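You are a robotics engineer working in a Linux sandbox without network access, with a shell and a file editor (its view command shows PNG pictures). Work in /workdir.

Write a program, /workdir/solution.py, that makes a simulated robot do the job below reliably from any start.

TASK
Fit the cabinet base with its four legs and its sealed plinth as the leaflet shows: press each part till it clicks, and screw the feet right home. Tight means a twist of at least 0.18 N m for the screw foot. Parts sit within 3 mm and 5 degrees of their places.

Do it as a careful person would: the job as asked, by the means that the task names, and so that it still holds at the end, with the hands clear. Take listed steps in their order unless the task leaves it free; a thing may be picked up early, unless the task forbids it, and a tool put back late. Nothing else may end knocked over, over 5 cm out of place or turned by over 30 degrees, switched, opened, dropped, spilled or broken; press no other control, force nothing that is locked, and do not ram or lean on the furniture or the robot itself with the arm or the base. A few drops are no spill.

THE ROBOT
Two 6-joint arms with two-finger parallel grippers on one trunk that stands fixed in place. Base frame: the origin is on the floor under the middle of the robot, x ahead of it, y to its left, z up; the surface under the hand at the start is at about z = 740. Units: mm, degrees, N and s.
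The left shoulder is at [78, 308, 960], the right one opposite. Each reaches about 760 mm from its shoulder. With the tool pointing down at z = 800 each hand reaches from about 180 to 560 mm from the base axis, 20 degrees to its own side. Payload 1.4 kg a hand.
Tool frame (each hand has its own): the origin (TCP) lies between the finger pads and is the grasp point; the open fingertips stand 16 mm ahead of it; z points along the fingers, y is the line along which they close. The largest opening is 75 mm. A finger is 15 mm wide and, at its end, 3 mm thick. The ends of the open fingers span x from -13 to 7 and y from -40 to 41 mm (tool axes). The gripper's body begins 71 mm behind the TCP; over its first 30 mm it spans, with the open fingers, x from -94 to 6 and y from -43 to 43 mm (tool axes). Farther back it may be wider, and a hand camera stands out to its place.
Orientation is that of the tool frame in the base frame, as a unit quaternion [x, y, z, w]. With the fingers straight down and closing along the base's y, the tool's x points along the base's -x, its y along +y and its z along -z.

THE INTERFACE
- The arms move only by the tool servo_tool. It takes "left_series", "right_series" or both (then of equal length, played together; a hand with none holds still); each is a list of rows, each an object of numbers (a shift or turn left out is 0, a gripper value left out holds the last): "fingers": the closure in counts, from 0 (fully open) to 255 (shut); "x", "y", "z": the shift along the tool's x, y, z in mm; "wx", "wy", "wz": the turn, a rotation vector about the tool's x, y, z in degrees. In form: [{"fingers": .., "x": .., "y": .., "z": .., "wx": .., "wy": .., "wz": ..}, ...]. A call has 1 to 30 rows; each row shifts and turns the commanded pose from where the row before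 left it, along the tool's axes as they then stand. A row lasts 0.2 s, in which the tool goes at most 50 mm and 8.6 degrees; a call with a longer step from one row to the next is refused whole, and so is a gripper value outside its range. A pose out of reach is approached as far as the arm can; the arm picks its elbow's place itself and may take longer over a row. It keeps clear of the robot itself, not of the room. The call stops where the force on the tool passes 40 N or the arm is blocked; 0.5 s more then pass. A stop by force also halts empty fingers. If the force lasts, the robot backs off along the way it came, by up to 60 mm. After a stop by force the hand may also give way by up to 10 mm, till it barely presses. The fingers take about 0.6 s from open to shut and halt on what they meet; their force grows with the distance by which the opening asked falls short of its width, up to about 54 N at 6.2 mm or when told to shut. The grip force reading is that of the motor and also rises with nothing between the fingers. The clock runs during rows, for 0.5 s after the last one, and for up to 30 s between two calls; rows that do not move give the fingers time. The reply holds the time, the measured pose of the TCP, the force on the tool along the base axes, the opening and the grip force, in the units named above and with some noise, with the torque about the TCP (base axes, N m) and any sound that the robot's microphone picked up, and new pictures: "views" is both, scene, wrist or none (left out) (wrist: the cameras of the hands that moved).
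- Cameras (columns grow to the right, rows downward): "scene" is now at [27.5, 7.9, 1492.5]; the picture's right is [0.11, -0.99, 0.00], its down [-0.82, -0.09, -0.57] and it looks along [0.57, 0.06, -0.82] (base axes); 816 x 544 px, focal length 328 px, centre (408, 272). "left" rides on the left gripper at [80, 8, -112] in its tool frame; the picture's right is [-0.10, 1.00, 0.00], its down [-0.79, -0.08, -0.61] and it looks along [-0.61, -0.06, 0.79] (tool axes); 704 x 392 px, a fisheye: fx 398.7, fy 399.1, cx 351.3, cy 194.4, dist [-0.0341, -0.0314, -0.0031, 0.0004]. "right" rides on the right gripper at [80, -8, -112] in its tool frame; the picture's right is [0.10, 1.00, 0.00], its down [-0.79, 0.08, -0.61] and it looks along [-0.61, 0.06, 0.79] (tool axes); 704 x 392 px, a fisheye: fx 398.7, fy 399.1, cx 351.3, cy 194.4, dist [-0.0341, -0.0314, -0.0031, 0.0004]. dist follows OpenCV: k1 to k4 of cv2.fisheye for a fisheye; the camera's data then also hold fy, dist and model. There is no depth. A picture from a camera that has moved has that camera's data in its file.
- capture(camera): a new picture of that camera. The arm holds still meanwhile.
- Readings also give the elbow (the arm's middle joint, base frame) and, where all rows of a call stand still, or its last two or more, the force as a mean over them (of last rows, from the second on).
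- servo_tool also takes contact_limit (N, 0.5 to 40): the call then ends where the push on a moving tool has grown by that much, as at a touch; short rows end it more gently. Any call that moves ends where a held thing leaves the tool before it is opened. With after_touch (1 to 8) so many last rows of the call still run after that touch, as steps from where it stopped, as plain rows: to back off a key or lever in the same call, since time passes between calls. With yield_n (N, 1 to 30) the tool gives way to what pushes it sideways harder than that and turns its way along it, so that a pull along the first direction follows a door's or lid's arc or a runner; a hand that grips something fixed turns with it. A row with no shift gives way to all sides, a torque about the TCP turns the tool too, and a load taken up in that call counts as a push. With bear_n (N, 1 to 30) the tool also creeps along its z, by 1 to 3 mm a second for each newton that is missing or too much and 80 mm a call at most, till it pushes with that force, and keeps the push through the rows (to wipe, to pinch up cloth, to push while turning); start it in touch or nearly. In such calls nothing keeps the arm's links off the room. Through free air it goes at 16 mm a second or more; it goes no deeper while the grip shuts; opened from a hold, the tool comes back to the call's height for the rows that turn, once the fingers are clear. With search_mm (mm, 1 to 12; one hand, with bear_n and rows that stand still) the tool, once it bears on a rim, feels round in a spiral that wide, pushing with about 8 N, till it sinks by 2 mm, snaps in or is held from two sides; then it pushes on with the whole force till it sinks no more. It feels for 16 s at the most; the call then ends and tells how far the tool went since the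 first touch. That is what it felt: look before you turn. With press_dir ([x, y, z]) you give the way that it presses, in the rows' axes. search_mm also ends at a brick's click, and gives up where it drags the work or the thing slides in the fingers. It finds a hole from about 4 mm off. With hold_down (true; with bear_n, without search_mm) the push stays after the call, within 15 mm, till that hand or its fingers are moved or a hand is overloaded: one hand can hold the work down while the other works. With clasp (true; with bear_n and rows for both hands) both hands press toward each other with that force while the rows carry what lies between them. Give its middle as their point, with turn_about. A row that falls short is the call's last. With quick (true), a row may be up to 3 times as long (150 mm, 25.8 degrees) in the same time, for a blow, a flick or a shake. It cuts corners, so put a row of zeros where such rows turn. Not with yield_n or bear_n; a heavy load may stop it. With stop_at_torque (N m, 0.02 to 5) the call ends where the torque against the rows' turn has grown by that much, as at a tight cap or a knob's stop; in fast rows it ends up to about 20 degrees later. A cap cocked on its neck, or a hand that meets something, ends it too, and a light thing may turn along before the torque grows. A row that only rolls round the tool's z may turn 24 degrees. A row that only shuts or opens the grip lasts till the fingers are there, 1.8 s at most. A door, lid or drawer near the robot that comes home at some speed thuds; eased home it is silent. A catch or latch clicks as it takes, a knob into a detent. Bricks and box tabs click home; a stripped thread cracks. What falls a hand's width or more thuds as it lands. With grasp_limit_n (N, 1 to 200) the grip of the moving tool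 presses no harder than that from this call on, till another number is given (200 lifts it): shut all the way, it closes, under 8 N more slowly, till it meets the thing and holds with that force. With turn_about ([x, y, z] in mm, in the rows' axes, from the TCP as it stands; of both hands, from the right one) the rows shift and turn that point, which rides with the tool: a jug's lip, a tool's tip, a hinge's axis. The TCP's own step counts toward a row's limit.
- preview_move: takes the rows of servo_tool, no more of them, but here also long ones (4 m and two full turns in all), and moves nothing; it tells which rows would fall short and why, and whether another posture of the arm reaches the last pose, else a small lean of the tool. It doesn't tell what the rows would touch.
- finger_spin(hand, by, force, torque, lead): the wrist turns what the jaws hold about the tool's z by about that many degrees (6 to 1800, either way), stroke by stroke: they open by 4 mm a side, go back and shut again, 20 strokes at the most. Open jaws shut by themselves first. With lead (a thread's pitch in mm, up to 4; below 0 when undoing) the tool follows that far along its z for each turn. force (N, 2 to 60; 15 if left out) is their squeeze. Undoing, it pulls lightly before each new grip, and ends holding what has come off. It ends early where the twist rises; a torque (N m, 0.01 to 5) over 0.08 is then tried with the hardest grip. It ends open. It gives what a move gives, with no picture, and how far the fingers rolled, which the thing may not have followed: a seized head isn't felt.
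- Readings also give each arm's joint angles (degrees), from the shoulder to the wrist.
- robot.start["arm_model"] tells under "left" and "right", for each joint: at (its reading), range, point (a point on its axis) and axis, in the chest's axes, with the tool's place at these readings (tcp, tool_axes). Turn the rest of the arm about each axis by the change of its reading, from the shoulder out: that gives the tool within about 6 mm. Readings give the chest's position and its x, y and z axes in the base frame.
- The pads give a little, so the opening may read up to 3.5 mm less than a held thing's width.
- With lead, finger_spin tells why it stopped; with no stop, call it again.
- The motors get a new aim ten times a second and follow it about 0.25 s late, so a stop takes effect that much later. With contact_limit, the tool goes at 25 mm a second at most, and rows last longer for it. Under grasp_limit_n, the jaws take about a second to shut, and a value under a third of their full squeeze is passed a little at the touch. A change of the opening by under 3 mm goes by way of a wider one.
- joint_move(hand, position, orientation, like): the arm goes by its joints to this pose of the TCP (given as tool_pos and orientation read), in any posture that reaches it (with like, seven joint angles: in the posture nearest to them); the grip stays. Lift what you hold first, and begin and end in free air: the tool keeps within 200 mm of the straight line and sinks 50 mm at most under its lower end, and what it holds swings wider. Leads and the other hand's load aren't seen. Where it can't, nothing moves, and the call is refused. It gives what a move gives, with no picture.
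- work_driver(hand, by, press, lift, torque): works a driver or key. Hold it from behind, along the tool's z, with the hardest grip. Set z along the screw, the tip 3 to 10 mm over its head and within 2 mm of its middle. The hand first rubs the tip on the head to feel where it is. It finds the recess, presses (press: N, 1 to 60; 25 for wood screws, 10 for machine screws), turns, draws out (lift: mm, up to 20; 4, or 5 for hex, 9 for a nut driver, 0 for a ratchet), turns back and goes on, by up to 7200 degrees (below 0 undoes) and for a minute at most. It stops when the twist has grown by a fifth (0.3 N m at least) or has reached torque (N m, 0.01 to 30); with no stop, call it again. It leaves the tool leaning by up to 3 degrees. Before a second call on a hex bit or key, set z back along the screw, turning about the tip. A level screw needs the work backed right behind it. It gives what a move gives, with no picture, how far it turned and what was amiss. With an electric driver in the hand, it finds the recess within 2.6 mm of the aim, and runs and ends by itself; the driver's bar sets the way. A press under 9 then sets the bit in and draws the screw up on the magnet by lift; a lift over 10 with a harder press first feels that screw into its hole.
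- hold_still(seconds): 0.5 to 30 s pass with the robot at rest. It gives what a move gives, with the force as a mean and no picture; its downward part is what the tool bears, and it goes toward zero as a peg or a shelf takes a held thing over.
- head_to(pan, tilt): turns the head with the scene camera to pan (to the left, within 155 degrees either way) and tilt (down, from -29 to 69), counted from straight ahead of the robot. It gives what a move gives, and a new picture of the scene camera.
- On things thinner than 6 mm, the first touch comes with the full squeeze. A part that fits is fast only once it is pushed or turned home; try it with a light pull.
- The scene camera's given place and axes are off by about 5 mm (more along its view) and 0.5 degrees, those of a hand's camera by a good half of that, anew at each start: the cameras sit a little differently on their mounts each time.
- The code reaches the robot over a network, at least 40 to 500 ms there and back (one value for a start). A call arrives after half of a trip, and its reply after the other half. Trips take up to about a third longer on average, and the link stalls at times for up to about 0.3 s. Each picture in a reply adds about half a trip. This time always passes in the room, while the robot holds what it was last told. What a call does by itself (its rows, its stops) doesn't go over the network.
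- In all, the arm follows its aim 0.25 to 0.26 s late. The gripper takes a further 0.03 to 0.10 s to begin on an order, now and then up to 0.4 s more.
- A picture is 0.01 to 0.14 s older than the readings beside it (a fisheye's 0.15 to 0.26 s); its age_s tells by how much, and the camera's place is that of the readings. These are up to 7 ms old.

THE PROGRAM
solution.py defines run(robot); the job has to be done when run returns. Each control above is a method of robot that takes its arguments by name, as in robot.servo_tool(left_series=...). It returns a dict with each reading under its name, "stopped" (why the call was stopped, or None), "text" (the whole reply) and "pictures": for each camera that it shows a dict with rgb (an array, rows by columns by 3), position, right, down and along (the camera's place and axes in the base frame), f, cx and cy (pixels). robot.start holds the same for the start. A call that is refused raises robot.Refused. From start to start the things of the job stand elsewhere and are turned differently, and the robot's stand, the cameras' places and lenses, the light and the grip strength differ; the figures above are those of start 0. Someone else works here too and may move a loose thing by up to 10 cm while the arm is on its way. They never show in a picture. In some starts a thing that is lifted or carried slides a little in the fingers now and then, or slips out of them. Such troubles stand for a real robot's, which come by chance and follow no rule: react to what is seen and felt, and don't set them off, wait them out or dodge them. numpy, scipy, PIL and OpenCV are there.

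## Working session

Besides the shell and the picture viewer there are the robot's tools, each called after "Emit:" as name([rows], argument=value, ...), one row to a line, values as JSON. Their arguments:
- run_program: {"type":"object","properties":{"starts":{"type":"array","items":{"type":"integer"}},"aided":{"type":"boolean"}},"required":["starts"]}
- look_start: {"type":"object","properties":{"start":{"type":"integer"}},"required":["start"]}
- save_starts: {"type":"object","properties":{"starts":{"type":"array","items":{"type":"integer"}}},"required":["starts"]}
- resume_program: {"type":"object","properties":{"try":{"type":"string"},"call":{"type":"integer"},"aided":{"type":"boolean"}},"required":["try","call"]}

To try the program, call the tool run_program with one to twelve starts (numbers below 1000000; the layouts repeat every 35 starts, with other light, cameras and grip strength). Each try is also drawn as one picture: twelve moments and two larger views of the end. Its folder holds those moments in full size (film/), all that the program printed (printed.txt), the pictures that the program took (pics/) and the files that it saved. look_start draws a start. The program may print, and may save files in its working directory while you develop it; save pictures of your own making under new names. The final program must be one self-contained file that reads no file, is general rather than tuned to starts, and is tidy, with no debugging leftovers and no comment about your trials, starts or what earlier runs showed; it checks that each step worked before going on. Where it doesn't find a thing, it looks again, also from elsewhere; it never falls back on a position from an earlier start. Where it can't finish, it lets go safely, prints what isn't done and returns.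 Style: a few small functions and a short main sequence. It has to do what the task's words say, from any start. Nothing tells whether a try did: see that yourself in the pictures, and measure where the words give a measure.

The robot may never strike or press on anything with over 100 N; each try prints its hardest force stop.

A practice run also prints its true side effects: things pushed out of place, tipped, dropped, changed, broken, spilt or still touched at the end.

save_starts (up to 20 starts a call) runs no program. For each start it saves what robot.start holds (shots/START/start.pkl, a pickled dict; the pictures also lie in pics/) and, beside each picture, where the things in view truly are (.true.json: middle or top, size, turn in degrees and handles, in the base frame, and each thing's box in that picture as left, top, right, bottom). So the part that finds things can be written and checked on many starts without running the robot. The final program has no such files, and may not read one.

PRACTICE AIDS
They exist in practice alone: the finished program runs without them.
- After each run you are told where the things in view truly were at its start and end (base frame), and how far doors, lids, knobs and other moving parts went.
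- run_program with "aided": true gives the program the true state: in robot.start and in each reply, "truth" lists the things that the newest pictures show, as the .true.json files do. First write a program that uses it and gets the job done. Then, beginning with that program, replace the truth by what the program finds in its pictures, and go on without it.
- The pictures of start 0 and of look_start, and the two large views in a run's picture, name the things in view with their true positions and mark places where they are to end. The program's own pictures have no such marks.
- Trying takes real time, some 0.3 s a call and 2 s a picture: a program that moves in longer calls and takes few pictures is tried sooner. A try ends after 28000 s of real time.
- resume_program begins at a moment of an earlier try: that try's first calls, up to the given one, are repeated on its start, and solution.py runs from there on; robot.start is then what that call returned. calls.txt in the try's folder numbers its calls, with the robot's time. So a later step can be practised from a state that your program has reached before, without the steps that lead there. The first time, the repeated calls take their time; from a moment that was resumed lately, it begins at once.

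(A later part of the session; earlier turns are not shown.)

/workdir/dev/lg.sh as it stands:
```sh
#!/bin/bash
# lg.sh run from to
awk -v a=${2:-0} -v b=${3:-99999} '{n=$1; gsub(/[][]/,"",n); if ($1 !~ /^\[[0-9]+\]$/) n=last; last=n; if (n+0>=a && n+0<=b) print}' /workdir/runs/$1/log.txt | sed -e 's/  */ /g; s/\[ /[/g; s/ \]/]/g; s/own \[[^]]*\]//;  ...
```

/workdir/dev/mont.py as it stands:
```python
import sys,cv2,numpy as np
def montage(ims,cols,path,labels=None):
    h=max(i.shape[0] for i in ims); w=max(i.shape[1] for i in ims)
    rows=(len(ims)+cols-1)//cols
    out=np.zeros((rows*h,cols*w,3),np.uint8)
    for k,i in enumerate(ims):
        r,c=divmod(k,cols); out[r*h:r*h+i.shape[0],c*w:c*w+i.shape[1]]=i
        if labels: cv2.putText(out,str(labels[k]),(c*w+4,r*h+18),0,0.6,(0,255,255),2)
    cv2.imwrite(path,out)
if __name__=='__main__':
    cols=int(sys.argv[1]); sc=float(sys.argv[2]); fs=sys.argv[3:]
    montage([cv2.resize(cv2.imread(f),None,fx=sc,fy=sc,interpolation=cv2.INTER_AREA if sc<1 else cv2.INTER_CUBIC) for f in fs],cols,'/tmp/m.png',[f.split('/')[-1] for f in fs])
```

Emit:
run_program(starts=[37,40,42,43,46,49,50,51,52,53,59,61], aided=true)

```text
start 37: the program ran to its end; ended at 1896 s after 851 calls; force stops 0; side effects: none; picture: runs/029_start37/film.png
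truly, at the start (base frame, mm): cabinet base panel middle [377.0, -26.0, 749.0], turned -85.0 degrees; plinth clip middle [403.0, 235.0, 773.0], turned 79.0 degrees; plinth clip middle [431.0, -253.0, 773.0], turned -102.0 degrees; plinth board middle [335.0, -416.0, 792.0], turned -178.0 degrees; leg socket middle [297.0, 493.0, 757.0], turned -142.0 degrees; leg tube middle [216.0, 233.0, 786.0], turned -91.0 degrees; screw foot middle [377.0, 316.0, 762.0], turned -91.0 degrees; leg socket middle [228.0, -334.0, 771.0], turned -90.0 degrees; leg tube middle [227.0, -249.0, 786.0], turned -90.0 degrees; screw foot middle [256.0, -500.0, 759.0], turned -31.0 degrees; leg socket middle [551.0, 302.0, 757.0], turned -81.0 degrees; leg tube middle [296.0, 232.0, 786.0], turned -91.0 degrees; screw foot middle [547.0, 194.0, 759.0], turned 163.0 degrees; leg socket middle [541.0, -210.0, 757.0], turned 80.0 degrees; leg tube middle [307.0, -249.0, 786.0], turned -90.0 degrees; screw foot middle [468.0, -333.0, 762.0], turned -90.0 degrees
truly, at the end (base frame, mm): cabinet base panel middle [377.0, -26.0, 749.0], turned -85.0 degrees; plinth clip middle [420.0, 93.0, 794.0], turned -85.0 degrees; plinth clip middle [439.0, -136.0, 794.0], turned -85.0 degrees; plinth board middle [464.0, -18.0, 804.0], turned -85.0 degrees; leg socket middle [267.0, 80.0, 765.0], turned 133.0 degrees; leg tube middle [267.0, 80.0, 803.0], turned -86.0 degrees; screw foot middle [267.0, 80.0, 840.0], turned -159.0 degrees; leg socket middle [287.0, -149.0, 765.0], turned -85.0 degrees; leg tube middle [287.0, -149.0, 803.0], turned -10.0 degrees; screw foot middle [287.0, -149.0, 840.0], turned 61.0 degrees; leg socket middle [412.0, 92.0, 765.0], turned -106.0 degrees; leg tube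 middle [412.0, 92.0, 803.0], turned -100.0 degrees; screw foot middle [412.0, 92.0, 840.0], turned 159.0 degrees; leg socket middle [431.0, -137.0, 765.0], turned -21.0 degrees; leg tube middle [431.0, -137.0, 803.0], turned -85.0 degrees; screw foot middle [431.0, -137.0, 840.0], turned -43.0 degrees

start 40: the program ran to its end; ended at 1693 s after 863 calls; force stops 0; side effects: none; picture: runs/029_start40/film.png
truly, at the start (base frame, mm): cabinet base panel middle [426.0, 54.0, 749.0], turned -83.0 degrees; plinth clip middle [563.0, 277.0, 773.0], turned -111.0 degrees; plinth clip middle [518.0, -189.0, 773.0], turned 119.0 degrees; plinth board middle [445.0, -360.0, 792.0], turned 180.0 degrees; leg socket middle [325.0, 365.0, 771.0], turned -90.0 degrees; leg tube middle [325.0, 280.0, 786.0], turned -90.0 degrees; screw foot middle [485.0, 365.0, 762.0], turned -90.0 degrees; leg socket middle [302.0, -279.0, 771.0], turned -87.0 degrees; leg tube middle [298.0, -194.0, 786.0], turned -87.0 degrees; screw foot middle [462.0, -270.0, 762.0], turned -87.0 degrees; leg socket middle [339.0, 429.0, 758.0], turned 76.0 degrees; leg tube middle [405.0, 280.0, 786.0], turned -90.0 degrees; screw foot middle [388.0, 534.0, 759.0], turned -179.0 degrees; leg socket middle [382.0, -274.0, 771.0], turned -87.0 degrees; leg tube middle [643.0, 132.0, 779.0], turned -61.0 degrees; screw foot middle [509.0, -452.0, 759.0], turned -9.0 degrees
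truly, at the end (base frame, mm): cabinet base panel middle [426.0, 54.0, 749.0], turned -84.0 degrees; plinth clip middle [465.0, 174.0, 794.0], turned -83.0 degrees; plinth clip middle [491.0, -54.0, 794.0], turned -83.0 degrees; plinth board middle [513.0, 64.0, 804.0], turned -83.0 degrees; leg socket middle [457.0, 173.0, 765.0], turned -129.0 degrees; leg tube middle [313.0, 157.0, 803.0], turned -114.0 degrees; screw foot middle [457.0, 173.0, 840.0], turned -135.0 degrees; leg socket middle [339.0, -72.0, 765.0], turned -65.0 degrees; leg tube middle [339.0, -72.0, 803.0], turned -80.0 degrees; screw foot middle [339.0, -72.0, 840.0], turned -27.0 degrees; leg socket middle [313.0, 157.0, 765.0], turned -26.0 degrees; leg tube middle [457.0, 173.0, 803.0], turned -113.0 degrees; screw foot middle [313.0, 157.0, 840.0], turned 138.0 degrees; leg socket middle [483.0, -56.0, 765.0], turned -50.0 degrees; leg tube middle [483.0, -56.0, 803.0], turned -70.0 degrees; screw foot middle [483.0, -56.0, 840.0], turned 48.0 degrees

start 42: the program ran to its end; ended at 2271 s after 1079 calls; force stops 0; side effects: none; picture: runs/029_start42/film.png
truly, at the start (base frame, mm): cabinet base panel middle [426.0, -96.0, 749.0], turned -90.0 degrees; plinth clip middle [454.0, 154.0, 773.0], turned 63.0 degrees; plinth clip middle [470.0, -397.0, 773.0], turned -46.0 degrees; plinth board middle [436.0, -535.0, 792.0], turned -173.0 degrees; leg socket middle [583.0, 361.0, 757.0], turned -73.0 degrees; leg tube middle [306.0, 125.0, 786.0], turned -86.0 degrees; screw foot middle [671.0, 118.0, 759.0], turned 96.0 degrees; leg socket middle [310.0, -417.0, 771.0], turned -88.0 degrees; leg tube middle [307.0, -332.0, 786.0], turned -88.0 degrees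; screw foot middle [637.0, -274.0, 759.0], turned -14.0 degrees; leg socket middle [488.0, 336.0, 757.0], turned -58.0 degrees; leg tube middle [386.0, 131.0, 786.0], turned -86.0 degrees; screw foot middle [716.0, 197.0, 759.0], turned 31.0 degrees; leg socket middle [390.0, -414.0, 771.0], turned -88.0 degrees; leg tube middle [386.0, -329.0, 786.0], turned -88.0 degrees; screw foot middle [613.0, -388.0, 760.0], turned 24.0 degrees
truly, at the end (base frame, mm): cabinet base panel middle [429.0, -94.0, 749.0], turned -91.0 degrees; plinth clip middle [484.0, 21.0, 794.0], turned -91.0 degrees; plinth clip middle [482.0, -209.0, 794.0], turned -91.0 degrees; plinth board middle [517.0, -94.0, 804.0], turned -91.0 degrees; leg socket middle [475.0, 21.0, 765.0], turned -118.0 degrees; leg tube middle [330.0, 23.0, 803.0], turned -87.0 degrees; screw foot middle [475.0, 21.0, 840.0], turned 107.0 degrees; leg socket middle [472.0, -209.0, 765.0], turned -43.0 degrees; leg tube middle [327.0, -207.0, 803.0], turned -59.0 degrees; screw foot middle [330.0, 23.0, 840.0], turned 62.0 degrees; leg socket middle [330.0, 23.0, 765.0], turned -104.0 degrees; leg tube middle [475.0, 21.0, 803.0], turned -86.0 degrees; screw foot middle [327.0, -207.0, 840.0], turned -17.0 degrees; leg socket middle [327.0, -207.0, 765.0], turned -58.0 degrees; leg tube middle [472.0, -209.0, 803.0], turned -58.0 degrees; screw foot middle [472.0, -209.0, 840.0], turned 63.0 degrees

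start 43: the program ran to its end; ended at 2189 s after 1054 calls; force stops 0; side effects: none; picture: runs/029_start43/film.png
truly, at the start (base frame, mm): cabinet base panel middle [364.0, -41.0, 749.0], turned -87.0 degrees; plinth clip middle [514.0, 192.0, 773.0], turned -149.0 degrees; plinth clip middle [424.0, -297.0, 773.0], turned 132.0 degrees; plinth board middle [386.0, -465.0, 792.0], turned 177.0 degrees; leg socket middle [430.0, 410.0, 757.0], turned -140.0 degrees; leg tube middle [241.0, 359.0, 779.0], turned 16.0 degrees; screw foot middle [435.0, 265.0, 762.0], turned -90.0 degrees; leg socket middle [276.0, -383.0, 771.0], turned -89.0 degrees; leg tube middle [319.0, -586.0, 779.0], turned -85.0 degrees; screw foot middle [436.0, -381.0, 762.0], turned -89.0 degrees; leg socket middle [575.0, 304.0, 760.0], turned 17.0 degrees; leg tube middle [587.0, -24.0, 779.0], turned 9.0 degrees; screw foot middle [673.0, 180.0, 759.0], turned -44.0 degrees; leg socket middle [211.0, -195.0, 758.0], turned -105.0 degrees; leg tube middle [355.0, -297.0, 786.0], turned -89.0 degrees; screw foot middle [577.0, -391.0, 760.0], turned -172.0 degrees
truly, at the end (base frame, mm): cabinet base panel middle [364.0, -42.0, 749.0], turned -88.0 degrees; plinth clip middle [412.0, 76.0, 794.0], turned -87.0 degrees; plinth clip middle [422.0, -154.0, 794.0], turned -88.0 degrees; plinth board middle [450.0, -38.0, 804.0], turned -88.0 degrees; leg socket middle [404.0, 75.0, 765.0], turned 177.0 degrees; leg tube middle [259.0, 69.0, 803.0], turned -72.0 degrees; screw foot middle [259.0, 69.0, 840.0], turned -121.0 degrees; leg socket middle [259.0, 69.0, 765.0], turned -27.0 degrees; leg tube middle [414.0, -155.0, 803.0], turned -23.0 degrees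; screw foot middle [269.0, -161.0, 840.0], turned -31.0 degrees; leg socket middle [414.0, -155.0, 765.0], turned -45.0 degrees; leg tube middle [404.0, 75.0, 803.0], turned 27.0 degrees; screw foot middle [404.0, 75.0, 840.0], turned -136.0 degrees; leg socket middle [269.0, -161.0, 765.0], turned -81.0 degrees; leg tube middle [269.0, -161.0, 803.0], turned -57.0 degrees; screw foot middle [414.0, -155.0, 840.0], turned -144.0 degrees

start 46: the program ran to its end; ended at 1968 s after 880 calls; force stops 0; side effects: none; picture: runs/029_start46/film.png
truly, at the start (base frame, mm): cabinet base panel middle [320.0, -94.0, 749.0], turned -86.0 degrees; plinth clip middle [338.0, 212.0, 773.0], turned 113.0 degrees; plinth clip middle [437.0, -351.0, 773.0], turned 56.0 degrees; plinth board middle [385.0, -521.0, 792.0], turned -178.0 degrees; leg socket middle [448.0, 323.0, 757.0], turned -69.0 degrees; leg tube middle [225.0, 130.0, 786.0], turned -90.0 degrees; screw foot middle [663.0, 68.0, 759.0], turned -43.0 degrees; leg socket middle [210.0, -405.0, 771.0], turned -94.0 degrees; leg tube middle [216.0, -321.0, 786.0], turned -94.0 degrees; screw foot middle [370.0, -416.0, 762.0], turned -94.0 degrees; leg socket middle [357.0, 311.0, 758.0], turned -13.0 degrees; leg tube middle [305.0, 130.0, 786.0], turned -90.0 degrees; screw foot middle [465.0, 215.0, 762.0], turned -90.0 degrees; leg socket middle [535.0, -190.0, 757.0], turned 23.0 degrees; leg tube middle [296.0, -326.0, 786.0], turned -94.0 degrees; screw foot middle [549.0, -378.0, 759.0], turned 161.0 degrees
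truly, at the end (base frame, mm): cabinet base panel middle [321.0, -94.0, 749.0], turned -86.0 degrees; plinth clip middle [367.0, 23.0, 794.0], turned -89.0 degrees; plinth clip middle [382.0, -206.0, 794.0], turned -87.0 degrees; plinth board middle [409.0, -90.0, 804.0], turned -87.0 degrees; leg socket middle [358.0, 23.0, 765.0], turned -111.0 degrees; leg tube middle [214.0, 14.0, 803.0], turned -101.0 degrees; screw foot middle [358.0, 23.0, 840.0], turned -16.0 degrees; leg socket middle [229.0, -216.0, 765.0], turned -46.0 degrees; leg tube middle [229.0, -216.0, 803.0], turned -31.0 degrees; screw foot middle [373.0, -206.0, 840.0], turned -51.0 degrees; leg socket middle [214.0, 14.0, 765.0], turned -89.0 degrees; leg tube middle [358.0, 23.0, 803.0], turned -101.0 degrees; screw foot middle [214.0, 14.0, 840.0], turned -114.0 degrees; leg socket middle [373.0, -206.0, 765.0], turned 40.0 degrees; leg tube middle [373.0, -206.0, 803.0], turned -76.0 degrees; screw foot middle [229.0, -216.0, 840.0], turned 135.0 degrees

start 49: the program ran to its end; ended at 2806 s after 1559 calls; force stops 1, the hardest at 44 N; side effects: none; picture: runs/029_start49/film.png
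truly, at the start (base frame, mm): cabinet base panel middle [311.0, -101.0, 749.0], turned -94.0 degrees; plinth clip middle [382.0, 127.0, 773.0], turned 151.0 degrees; plinth clip middle [417.0, -404.0, 773.0], turned -144.0 degrees; plinth board middle [409.0, -502.0, 792.0], turned 175.0 degrees; leg socket middle [488.0, 383.0, 758.0], turned -40.0 degrees; leg tube middle [585.0, 178.0, 779.0], turned 170.0 degrees; screw foot middle [385.0, 215.0, 762.0], turned -90.0 degrees; leg socket middle [225.0, -415.0, 771.0], turned -90.0 degrees; leg tube middle [225.0, -330.0, 786.0], turned -90.0 degrees; screw foot middle [525.0, -229.0, 759.0], turned 13.0 degrees; leg socket middle [332.0, 362.0, 758.0], turned 34.0 degrees; leg tube middle [305.0, 130.0, 786.0], turned -90.0 degrees; screw foot middle [465.0, 215.0, 762.0], turned -90.0 degrees; leg socket middle [340.0, -615.0, 757.0], turned -150.0 degrees; leg tube middle [305.0, -330.0, 786.0], turned -90.0 degrees; screw foot middle [627.0, -384.0, 759.0], turned 156.0 degrees
truly, at the end (base frame, mm): cabinet base panel middle [305.0, -131.0, 749.0], turned -85.0 degrees; plinth clip middle [348.0, -10.0, 796.0], turned -78.0 degrees; plinth clip middle [368.0, -244.0, 794.0], turned -109.0 degrees; plinth board middle [410.0, -502.0, 792.0], turned 175.0 degrees; leg socket middle [340.0, -12.0, 765.0], turned -80.0 degrees; leg tube middle [341.0, -12.0, 805.0], turned 131.0 degrees; screw foot middle [213.0, -111.0, 786.0], turned 174.0 degrees; leg socket middle [216.0, -254.0, 765.0], turned -55.0 degrees; leg tube middle [216.0, -254.0, 803.0], turned -71.0 degrees; screw foot middle [216.0, -254.0, 840.0], turned -75.0 degrees; leg socket middle [196.0, -25.0, 765.0], turned -42.0 degrees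; leg tube middle [209.0, -66.0, 792.0], turned -178.0 degrees; screw foot middle [303.0, -136.0, 776.0], turned 166.0 degrees; leg socket middle [360.0, -242.0, 765.0], turned -85.0 degrees; leg tube middle [360.0, -242.0, 803.0], turned -70.0 degrees; screw foot middle [627.0, -384.0, 759.0], turned 156.0 degrees
EXC k
    checkpoint(bench)  #DBG
    ~~~~~~~~~~^^^^^^^
  File "solution.py", line 2208, in checkpoint
    if _LOG[-1][2]['t']>TMAX or sum(t.home for t in b.things)>=NMAX: raise KeyError('stop')
                                                                     ^^^^^^^^^^^^^^^^^^^^^^
KeyError: 'stop'

start 50: the program ran to its end; ended at 1917 s after 872 calls; force stops 0; side effects: none; picture: runs/029_start50/film.png
truly, at the start (base frame, mm): cabinet base panel middle [373.0, -37.0, 749.0], turned -91.0 degrees; plinth clip middle [462.0, 184.0, 773.0], turned 80.0 degrees; plinth clip middle [464.0, -290.0, 773.0], turned -110.0 degrees; plinth board middle [398.0, -465.0, 792.0], turned -179.0 degrees; leg socket middle [442.0, 346.0, 757.0], turned 179.0 degrees; leg tube middle [275.0, 180.0, 786.0], turned -90.0 degrees; screw foot middle [701.0, 257.0, 759.0], turned -157.0 degrees; leg socket middle [251.0, -340.0, 771.0], turned -98.0 degrees; leg tube middle [264.0, -256.0, 786.0], turned -98.0 degrees; screw foot middle [562.0, -286.0, 760.0], turned -161.0 degrees; leg socket middle [586.0, 29.0, 757.0], turned -18.0 degrees; leg tube middle [284.0, 348.0, 779.0], turned -92.0 degrees; screw foot middle [515.0, 265.0, 762.0], turned -90.0 degrees; leg socket middle [375.0, -548.0, 757.0], turned -13.0 degrees; leg tube middle [704.0, -289.0, 779.0], turned 74.0 degrees; screw foot middle [489.0, -375.0, 762.0], turned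 -98.0 degrees
truly, at the end (base frame, mm): cabinet base panel middle [372.0, -37.0, 749.0], turned -90.0 degrees; plinth clip middle [426.0, 77.0, 794.0], turned -90.0 degrees; plinth clip middle [425.0, -153.0, 794.0], turned -90.0 degrees; plinth board middle [460.0, -37.0, 804.0], turned -90.0 degrees; leg socket middle [273.0, 79.0, 765.0], turned 133.0 degrees; leg tube middle [418.0, 78.0, 803.0], turned -91.0 degrees; screw foot middle [416.0, -152.0, 840.0], turned -151.0 degrees; leg socket middle [271.0, -151.0, 765.0], turned 6.0 degrees; leg tube middle [416.0, -152.0, 803.0], turned -100.0 degrees; screw foot middle [418.0, 78.0, 840.0], turned -110.0 degrees; leg socket middle [418.0, 78.0, 765.0], turned -3.0 degrees; leg tube middle [273.0, 79.0, 803.0], turned -152.0 degrees; screw foot middle [273.0, 79.0, 840.0], turned -109.0 degrees; leg socket middle [416.0, -152.0, 765.0], turned 62.0 degrees; leg tube middle [271.0, -151.0, 803.0], turned 74.0 degrees; screw foot middle [271.0, -151.0, 840.0], turned -36.0 degrees

start 51: the program ran to its end; ended at 3144 s after 1310 calls; force stops 0; side effects: none; picture: runs/029_start51/film.png
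truly, at the start (base frame, mm): cabinet base panel middle [420.0, -64.0, 749.0], turned -91.0 degrees; plinth clip middle [440.0, 193.0, 773.0], turned -118.0 degrees; plinth clip middle [476.0, -359.0, 773.0], turned -141.0 degrees; plinth board middle [369.0, -451.0, 792.0], turned -180.0 degrees; leg socket middle [437.0, 428.0, 757.0], turned 58.0 degrees; leg tube middle [234.0, 112.0, 779.0], turned 165.0 degrees; screw foot middle [424.0, 290.0, 762.0], turned -90.0 degrees; leg socket middle [265.0, -368.0, 771.0], turned -89.0 degrees; leg tube middle [263.0, -283.0, 786.0], turned -89.0 degrees; screw foot middle [478.0, -533.0, 759.0], turned -95.0 degrees; leg socket middle [594.0, 84.0, 757.0], turned 6.0 degrees; leg tube middle [344.0, 205.0, 786.0], turned -90.0 degrees; screw foot middle [600.0, 231.0, 759.0], turned -164.0 degrees; leg socket middle [345.0, -367.0, 771.0], turned -89.0 degrees; leg tube middle [620.0, -203.0, 779.0], turned -102.0 degrees; screw foot middle [556.0, -356.0, 761.0], turned 68.0 degrees
truly, at the end (base frame, mm): cabinet base panel middle [420.0, -64.0, 749.0], turned -91.0 degrees; plinth clip middle [565.0, 148.0, 758.0], turned 175.0 degrees; plinth clip middle [472.0, -180.0, 794.0], turned -90.0 degrees; plinth board middle [369.0, -451.0, 792.0], turned -180.0 degrees; leg socket middle [322.0, 52.0, 765.0], turned -48.0 degrees; leg tube middle [322.0, 52.0, 803.0], turned 164.0 degrees; screw foot middle [424.0, 290.0, 762.0], turned -90.0 degrees; leg socket middle [463.0, -180.0, 765.0], turned -75.0 degrees; leg tube middle [318.0, -178.0, 803.0], turned -60.0 degrees; screw foot middle [478.0, -533.0, 759.0], turned -95.0 degrees; leg socket middle [467.0, 50.0, 765.0], turned -11.0 degrees; leg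 tube middle [467.0, 50.0, 803.0], turned -106.0 degrees; screw foot middle [600.0, 231.0, 759.0], turned -164.0 degrees; leg socket middle [318.0, -178.0, 765.0], turned -60.0 degrees; leg tube middle [463.0, -180.0, 803.0], turned -101.0 degrees; screw foot middle [557.0, -356.0, 760.0], turned 69.0 degrees
EXC k
    checkpoint(bench)  #DBG
    ~~~~~~~~~~^^^^^^^
  File "solution.py", line 2208, in checkpoint
    if _LOG[-1][2]['t']>TMAX or sum(t.home for t in b.things)>=NMAX: raise KeyError('stop')
                                                                     ^^^^^^^^^^^^^^^^^^^^^^
KeyError: 'stop'

start 52: the program ran to its end; ended at 1626 s after 747 calls; force stops 0; side effects: none; picture: runs/029_start52/film.png
truly, at the start (base frame, mm): cabinet base panel middle [398.0, 10.0, 749.0], turned -90.0 degrees; plinth clip middle [436.0, 238.0, 773.0], turned -50.0 degrees; plinth clip middle [480.0, -237.0, 773.0], turned 133.0 degrees; plinth board middle [443.0, -449.0, 792.0], turned 164.0 degrees; leg socket middle [401.0, 567.0, 757.0], turned -76.0 degrees; leg tube middle [275.0, 230.0, 786.0], turned -90.0 degrees; screw foot middle [301.0, 439.0, 759.0], turned -93.0 degrees; leg socket middle [260.0, -302.0, 771.0], turned -93.0 degrees; leg tube middle [586.0, -248.0, 779.0], turned -176.0 degrees; screw foot middle [698.0, -228.0, 759.0], turned -17.0 degrees; leg socket middle [566.0, 74.0, 757.0], turned 127.0 degrees; leg tube middle [355.0, 230.0, 786.0], turned -90.0 degrees; screw foot middle [657.0, 371.0, 759.0], turned -176.0 degrees; leg socket middle [340.0, -306.0, 771.0], turned -93.0 degrees; leg tube middle [345.0, -221.0, 786.0], turned -93.0 degrees; screw foot middle [500.0, -315.0, 762.0], turned -93.0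 degrees
truly, at the end (base frame, mm):

start 53: the program ran to its end; ended at 1702 s after 872 calls; force stops 0; side effects: none; picture: runs/029_start53/film.png
truly, at the start (base frame, mm): cabinet base panel middle [321.0, -41.0, 749.0], turned -85.0 degrees; plinth clip middle [412.0, 184.0, 773.0], turned 80.0 degrees; plinth clip middle [342.0, -281.0, 773.0], turned 125.0 degrees; plinth board middle [342.0, -464.0, 792.0], turned -178.0 degrees; leg socket middle [289.0, 348.0, 757.0], turned 0.0 degrees; leg tube middle [225.0, 180.0, 786.0], turned -90.0 degrees; screw foot middle [550.0, 182.0, 759.0], turned -106.0 degrees; leg socket middle [219.0, -366.0, 771.0], turned -85.0 degrees; leg tube middle [560.0, -347.0, 779.0], turned -90.0 degrees; screw foot middle [359.0, -595.0, 759.0], turned -38.0 degrees; leg socket middle [478.0, 433.0, 757.0], turned 162.0 degrees; leg tube middle [305.0, 180.0, 786.0], turned -90.0 degrees; screw foot middle [227.0, 477.0, 759.0], turned 0.0 degrees; leg socket middle [196.0, -237.0, 770.0], turned 51.0 degrees; leg tube middle [561.0, -200.0, 779.0], turned 60.0 degrees; screw foot middle [458.0, -346.0, 762.0], turned -85.0 degrees
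truly, at the end (base frame, mm): cabinet base panel middle [321.0, -42.0, 749.0], turned -85.0 degrees; plinth clip middle [364.0, 77.0, 794.0], turned -85.0 degrees; plinth clip middle [384.0, -151.0, 794.0], turned -85.0 degrees; plinth board middle [408.0, -34.0, 804.0], turned -85.0 degrees; leg socket middle [211.0, 64.0, 765.0], turned -99.0 degrees; leg tube middle [211.0, 64.0, 803.0], turned -175.0 degrees; screw foot middle [355.0, 77.0, 840.0], turned -111.0 degrees; leg socket middle [376.0, -152.0, 765.0], turned -111.0 degrees; leg tube middle [231.0, -165.0, 803.0], turned -9.0 degrees; screw foot middle [231.0, -165.0, 840.0], turned 61.0 degrees; leg socket middle [355.0, 77.0, 765.0], turned 107.0 degrees; leg tube middle [355.0, 77.0, 803.0], turned -100.0 degrees; screw foot middle [211.0, 64.0, 840.0], turned -59.0 degrees; leg socket middle [231.0, -165.0, 765.0], turned 56.0 degrees; leg tube middle [376.0, -152.0, 803.0], turned 65.0 degrees; screw foot middle [376.0, -152.0, 840.0], turned -43.0 degrees

start 59: the program ran to its end; ended at 2282 s after 1044 calls; force stops 0; side effects: none; picture: runs/029_start59/film.png
truly, at the start (base frame, mm): cabinet base panel middle [309.0, -42.0, 749.0], turned -94.0 degrees; plinth clip middle [373.0, 181.0, 773.0], turned -161.0 degrees; plinth clip middle [362.0, -291.0, 773.0], turned -32.0 degrees; plinth board middle [315.0, -480.0, 792.0], turned 171.0 degrees; leg socket middle [531.0, 437.0, 758.0], turned 3.0 degrees; leg tube middle [225.0, 180.0, 786.0], turned -90.0 degrees; screw foot middle [385.0, 265.0, 762.0], turned -90.0 degrees; leg socket middle [220.0, -373.0, 771.0], turned -89.0 degrees; leg tube middle [219.0, -288.0, 786.0], turned -89.0 degrees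; screw foot middle [564.0, -354.0, 759.0], turned 91.0 degrees; leg socket middle [337.0, 406.0, 758.0], turned 139.0 degrees; leg tube middle [587.0, 248.0, 779.0], turned 87.0 degrees; screw foot middle [525.0, 68.0, 759.0], turned -154.0 degrees; leg socket middle [300.0, -371.0, 771.0], turned -89.0 degrees; leg tube middle [299.0, -286.0, 786.0], turned -89.0 degrees; screw foot middle [460.0, -368.0, 762.0], turned -89.0 degrees
truly, at the end (base frame, mm): cabinet base panel middle [310.0, -42.0, 749.0], turned -94.0 degrees; plinth clip middle [371.0, 69.0, 794.0], turned -94.0 degrees; plinth clip middle [354.0, -160.0, 794.0], turned -94.0 degrees; plinth board middle [397.0, -48.0, 804.0], turned -94.0 degrees; leg socket middle [218.0, 80.0, 765.0], turned 29.0 degrees; leg tube middle [218.0, 80.0, 803.0], turned 162.0 degrees; screw foot middle [218.0, 80.0, 840.0], turned -97.0 degrees; leg socket middle [202.0, -149.0, 765.0], turned -33.0 degrees; leg tube middle [202.0, -149.0, 803.0], turned -78.0 degrees; screw foot middle [346.0, -160.0, 840.0], turned 142.0 degrees; leg socket middle [363.0, 69.0, 765.0], turned 60.0 degrees; leg tube middle [363.0, 69.0, 803.0], turned 53.0 degrees; screw foot middle [363.0, 69.0, 840.0], turned -158.0 degrees; leg socket middle [346.0, -160.0, 765.0], turned -48.0 degrees; leg tube middle [346.0, -160.0, 803.0], turned -63.0 degrees; screw foot middle [202.0, -149.0, 840.0], turned -53.0 degrees

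start 61: the program ran to its end; ended at 1753 s after 886 calls; force stops 0; side effects: none; picture: runs/029_start61/film.png
truly, at the start (base frame, mm): cabinet base panel middle [369.0, -45.0, 749.0], turned -90.0 degrees; plinth clip middle [391.0, 181.0, 773.0], turned -27.0 degrees; plinth clip middle [456.0, -268.0, 773.0], turned -100.0 degrees; plinth board middle [422.0, -474.0, 792.0], turned -179.0 degrees; leg socket middle [574.0, 379.0, 758.0], turned 179.0 degrees; leg tube middle [238.0, 185.0, 786.0], turned -90.0 degrees; screw foot middle [398.0, 270.0, 762.0], turned -90.0 degrees; leg socket middle [256.0, -356.0, 771.0], turned -88.0 degrees; leg tube middle [253.0, -271.0, 786.0], turned -88.0 degrees; screw foot middle [424.0, -595.0, 759.0], turned -5.0 degrees; leg socket middle [531.0, 134.0, 760.0], turned -149.0 degrees; leg tube middle [423.0, 503.0, 779.0], turned -56.0 degrees; screw foot middle [478.0, 270.0, 762.0], turned -90.0 degrees; leg socket middle [336.0, -353.0, 771.0], turned -88.0 degrees; leg tube middle [332.0, -268.0, 786.0], turned -88.0 degrees; screw foot middle [660.0, -338.0, 759.0], turned 115.0 degrees
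truly, at the end (base frame, mm): cabinet base panel middle [370.0, -45.0, 749.0], turned -90.0 degrees; plinth clip middle [423.0, 70.0, 794.0], turned -90.0 degrees; plinth clip middle [423.0, -160.0, 794.0], turned -90.0 degrees; plinth board middle [457.0, -45.0, 804.0], turned -90.0 degrees; leg socket middle [269.0, -159.0, 765.0], turned 89.0 degrees; leg tube middle [415.0, 70.0, 803.0], turned -75.0 degrees; screw foot middle [270.0, 71.0, 840.0], turned -108.0 degrees; leg socket middle [270.0, 71.0, 765.0], turned 2.0 degrees; leg tube middle [414.0, -160.0, 803.0], turned -102.0 degrees; screw foot middle [269.0, -159.0, 840.0], turned 78.0 degrees; leg socket middle [415.0, 70.0, 765.0], turned 171.0 degrees; leg tube middle [270.0, 71.0, 803.0], turned -130.0 degrees; screw foot middle [415.0, 70.0, 840.0], turned -49.0 degrees; leg socket middle [414.0, -160.0, 765.0], turned -58.0 degrees; leg tube middle [269.0, -159.0, 803.0], turned -58.0 degrees; screw foot middle [414.0, -160.0, 840.0], turned 168.0 degrees
```

```bash
cd /workdir; cat > dev/sb.sh <<'EOF'
#!/bin/bash
# sb.sh RUN
for d in /workdir/runs/$1_start*; do echo "=== ${d##*start} hooks $(grep -c 'hook .* True' $d/log.txt) dips $(grep -c ' dip ' $d/log.txt) $(grep 'real' $d/log.txt | awk '{print int($3), int($5)}')"; grep -A1 "Setback\|Not done\|fitted\|Error" $d/log.txt | grep -v "real\|^--\|^$" | sed "s/\[[0-9]*\] [0-9]* \['run', 'work', /  @/; s/'//g; s/fit_next, //" | awk '/^  @/{printf "%s",$0; next}{printf "%s%s",(NR>1?"\n":""),$0}END{print ""}' | cut -c1-170; done
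EOF
chmod +x dev/sb.sh; dev/sb.sh 029
```

```text
=== 37 hooks 1 dips 17 3083 159
[851] The legs and the plinth are fitted.
=== 40 hooks 1 dips 15 2956 185
[130] Setback: the leg socket is not where it was  @put_in, pick_up, take_hold]
[354] Setback: a plinth clip is not quite home  @put_in, insert, finish]
[863] The legs and the plinth are fitted.
=== 42 hooks 4 dips 25 3837 182
[325] Setback: the plinth clip is not where it was  @put_in, pick_up, look_again]
[376] Setback: the screw foot is not where it was  @put_in, pick_up, take_hold]
[1079] The legs and the plinth are fitted.
=== 43 hooks 1 dips 27 3590 185
[675] Setback: the screw foot does not go in  @put_in, insert, enter]
[1054] The legs and the plinth are fitted.
=== 46 hooks 1 dips 15 3175 176
[127] Setback: the leg socket is not where it was  @put_in, pick_up, look_again]
[648] Setback: the screw foot is not where it was  @put_in, pick_up, take_hold]
[880] The legs and the plinth are fitted.
=== 49 hooks 0 dips 60 4569 267
[498] Setback: the screw foot is not where it was  @put_in, pick_up, look_again]
[529] Setback: the right arm was stopped in row 15 (right hand): the force on the tool passed its limit at 44 N (the readings are from after the stop); the commanded pose
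[912] Setback: the screw foot is not where it was  @screw_home]
[1089] Setback: the screw foot does not go in  @put_in, insert, enter]
[1248] Setback: the screw foot does not go in  @put_in, insert, enter]
[1390] Setback: the screw foot does not go in  @put_in, insert, enter]
[1543] Setback: the screw foot does not go in  @put_in, insert, enter]
    if _LOG[-1][2][t]>TMAX or sum(t.home for t in b.things)>=NMAX: raise KeyError(stop)
                                                                     ^^^^^^^^^^^^^^^^^^^^^^
KeyError: stop
=== 50 hooks 1 dips 15 3150 174
[872] The legs and the plinth are fitted.
=== 51 hooks 0 dips 9 4453 562
[708] Setback: no plinth clip is to be seen  @put_in, choose]
[917] Setback: no plinth clip is to be seen  @put_in, choose]
[1111] Setback: no plinth clip is to be seen  @put_in, choose]
    if _LOG[-1][2][t]>TMAX or sum(t.home for t in b.things)>=NMAX: raise KeyError(stop)
                                                                     ^^^^^^^^^^^^^^^^^^^^^^
KeyError: stop
=== 52 hooks 0 dips 13 2589 191
[571] Setback: the left arm was stopped in row 8 (left hand): the held thing left the tool; the commanded pose is now the measured one  @put_in, insert, hover, travel, fo
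[597] Setback: the screw foot is not where it was  @put_in, pick_up, take_hold]
[623] Setback: the screw foot is not where it was  @put_in, pick_up, look_again]
[640] Setback: the screw foot is not where it was  @put_in, pick_up, look_again]
[662] Setback: the screw foot is not where it was  @put_in, pick_up, take_hold]
[695] Setback: the screw foot is not where it was  @put_in, pick_up, take_hold]
[719] Setback: the screw foot is not where it was  @put_in, pick_up, look_again]
[741] Setback: the screw foot is not where it was  @put_in, pick_up, take_hold]
[747] Not done: screw foot, plinth board, sealing strip
=== 53 hooks 1 dips 15 3045 170
[872] The legs and the plinth are fitted.
=== 59 hooks 1 dips 15 3739 262
[430] Setback: a plinth clip is not quite home  @put_in, insert, finish]
[471] Setback: a plinth clip is not quite home  @put_in, insert, finish]
[1023] Setback: a sealing strip is not quite home  @put_in, insert, finish]
[1044] The legs and the plinth are fitted.
=== 61 hooks 1 dips 16 3125 186
[133] Setback: the leg socket is not where it was  @put_in, pick_up, take_hold]
[886] The legs and the plinth are fitted.
```

```bash
cd /workdir; W=170 dev/lg.sh 029_start49 490 560 | grep -v "  panel \|wind" | head -60
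```

```text
[495] == t 1008.1 cpu 137 home 11
[495] choose screw foot [[34, 59, 31], [31, 58, 27], [50, 51, 52]] [9, 12, 2] [20, 16, 22] (0, 2, 1)
[495] plan screw foot right [115. 45.] pitch 30 [-4.5 0. 20.8] 51
[496] >> ["right hand out of reach, approached as far as the arm can: row 3 (row 3: the arm would meet the robot's body; short by 1.0 mm and 4.0 degrees)"] None
[497] >> ["right hand out of reach, approached as far as the arm can: row 1 (row 1: the arm would meet the robot's body; short by 38.0 mm and 4.0 degrees)"] None
[498] pick screw foot right [635. -383.3 758.5] 0 0.0 [0. 0. 0. 0. 0. 0.]
[498] Setback: the screw foot is not where it was
[498] 6 ['run', 'work', 'fit_next', 'put_in', 'pick_up', 'look_again']
[501] >> ["right hand out of reach, approached as far as the arm can: row 1 (row 1: the arm would meet the robot's body; short by 23.0 mm and 8.0 degrees)"] None
[511] looked left 1 29 2 [0.]
[518] >> ['heard: pop'] None
[519] >> ['right hand out of reach, approached as far as the arm can: row 2 (row 2: joint 4 at its end (1 is at the shoulder); short by 39.0 mm and 4.0 degrees)'] None
[521] >> ['right hand out of reach, approached as far as the arm can: row 10 (row 10: joint 4 at its end (1 is at the shoulder); short by 7.0 mm and 1.0 degrees)'] None
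[523] >> ['right hand out of reach, approached as far as the arm can: row 11 (row 11: joint 6 at its end (1 is at the shoulder); short by 26.0 mm and 9.0 degrees)'] None
[524] >> ['right hand out of reach, approached as far as the arm can: row 1 (row 1: joint 6 at its end (1 is at the shoulder); short by 20.0 mm and 1.0 degrees)'] None
[525] looked right 4 180 5 [0. 0. 0. 0.]
[526] >> ['right hand out of reach, approached as far as the arm can: row 1 (row 1: joint 6 at its end (1 is at the shoulder); short by 23.0 mm and 4.0 degrees)'] None
[527] part screw foot 0.89 [635.2 -382.2 756.3] 1 True
[528] == t 1074.5 cpu 148 home 11
[528] choose screw foot [[34, 59, 31], [31, 58, 27], [300, 300, 300]] [9, 12, 0] [20, 16, 22] (0, 2, 1)
[528] fetch 0.5 20 right [7.4 139.9 2.7 -7.6 0. 19.7] 40.41923397152442
[529] >> ['stopped in row 15 (right hand): the force on the tool passed its limit at 44 N (the readings are from after the stop); the commanded pose is now the measured o
[529] Setback: the right arm was stopped in row 15 (right hand): the force on the tool passed its limit at 44 N (the readings are from after the stop); the commanded pose
[529] 10 ['run', 'work', 'fit_next', 'put_in', 'regrip', 'fetch', 'pick_up', 'approach', 'travel', 'follow']
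[537] panel moved 0.8965243450818535 [-0.1 -0.2 7.2 2.1 -22.5 -0.3]
[539] panel moved 0.8962476201631953 [-0.1 -0.2 7.2 2.1 -22.5 -0.3]
[540] == t 1105.4 cpu 159 home 11
[540] choose screw foot [[33, 57, 43], [30, 56, 40], [300, 300, 300]] [9, 12, 0] [23, 17, 6] (0, 2, 1)
[540] plan screw foot left [-115. -100.] pitch 0 [-0. 0. 22.] 51
[543] pick screw foot left [393.5 216.6 762.9] 1 0.81 [-1.6 1.6 -0.8 -4. 6. -0.2]
[549] grip 49.6 [0.1 -0.8 -0.1 -3.7 -0.1 -1.]
[551] inhand 0.68 [0.7 -0.8 -0.4 0.2 0.3 -0.7] 49.6
[553] panel 0.75 185 [0. 0.1 0.1 -0.7 0.2 -0.5]
[553] inhand 0.7 [0.1 -0.1 -0.1 0. -0. -0.] 49.6
[554] poised [-2.2 -1.3 0.9] rot [-0.2 0.2 -0.] F [0. 0.6 1.3] [([180, 7, 867], -60, 1)]
[556] panel 0.83 114 [0.1 -0. -0. 0.4 -0.2 0.7]
[556] inhand 0.68 [0.1 -0. -0.1 0. 0. -0.1] 49.6
[556] poised [0.7 -0.1 -0.8] rot [0. 0.1 -0.] F [0.1 1.1 0.9] [([182, 8, 866], -60, 1)]
[557] dip 0 [0.1 -0.8 18.5] rot [-0.1 0.2 -0.1] F [0.4 3.4 4.7] 
[558] bear 0 [0.4 -0.6 18.1] rot [-0.1 0.1 -0.3] F [-0.6 2.6 7.2] 
[559] turned [0.1 -0.3 17.8] rot [-0.2 -0.2 65.1] F [-0.1 2.2 3.6] 
```

```bash
cd /workdir; cat dev/lastscene.py; cat dev/lg.sh
```

```text
import sys,glob,os,cv2
from mont import montage
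ims=[];names=[]
for a in sys.argv[2:]:
    R,_,i=a.partition(':'); fs=sorted(glob.glob(f'/workdir/runs/{R}/pics/*scene.png'),key=lambda f:int(os.path.basename(f).split('_')[0])); f=fs[int(i or -1)]
    ims.append(cv2.resize(cv2.imread(f)[130:400,150:690],None,fx=1.17,fy=1.17,interpolation=cv2.INTER_CUBIC)); names.append(R+' '+os.path.basename(f))
montage(ims,int(sys.argv[1]),'/tmp/m.png',names)
#!/bin/bash
# lg.sh run from to
awk -v a=${2:-0} -v b=${3:-99999} '{n=$1; gsub(/[][]/,"",n); if ($1 !~ /^\[[0-9]+\]$/) n=last; last=n; if (n+0>=a && n+0<=b) print}' /workdir/runs/$1/log.txt | sed -e 's/  */ /g; s/\[ /[/g; s/ \]/]/g; s/own \[[^]]*\]//; s/\.0,/,/g; s/\.0\]/]/g' | cut -c1-${W:-170}
```

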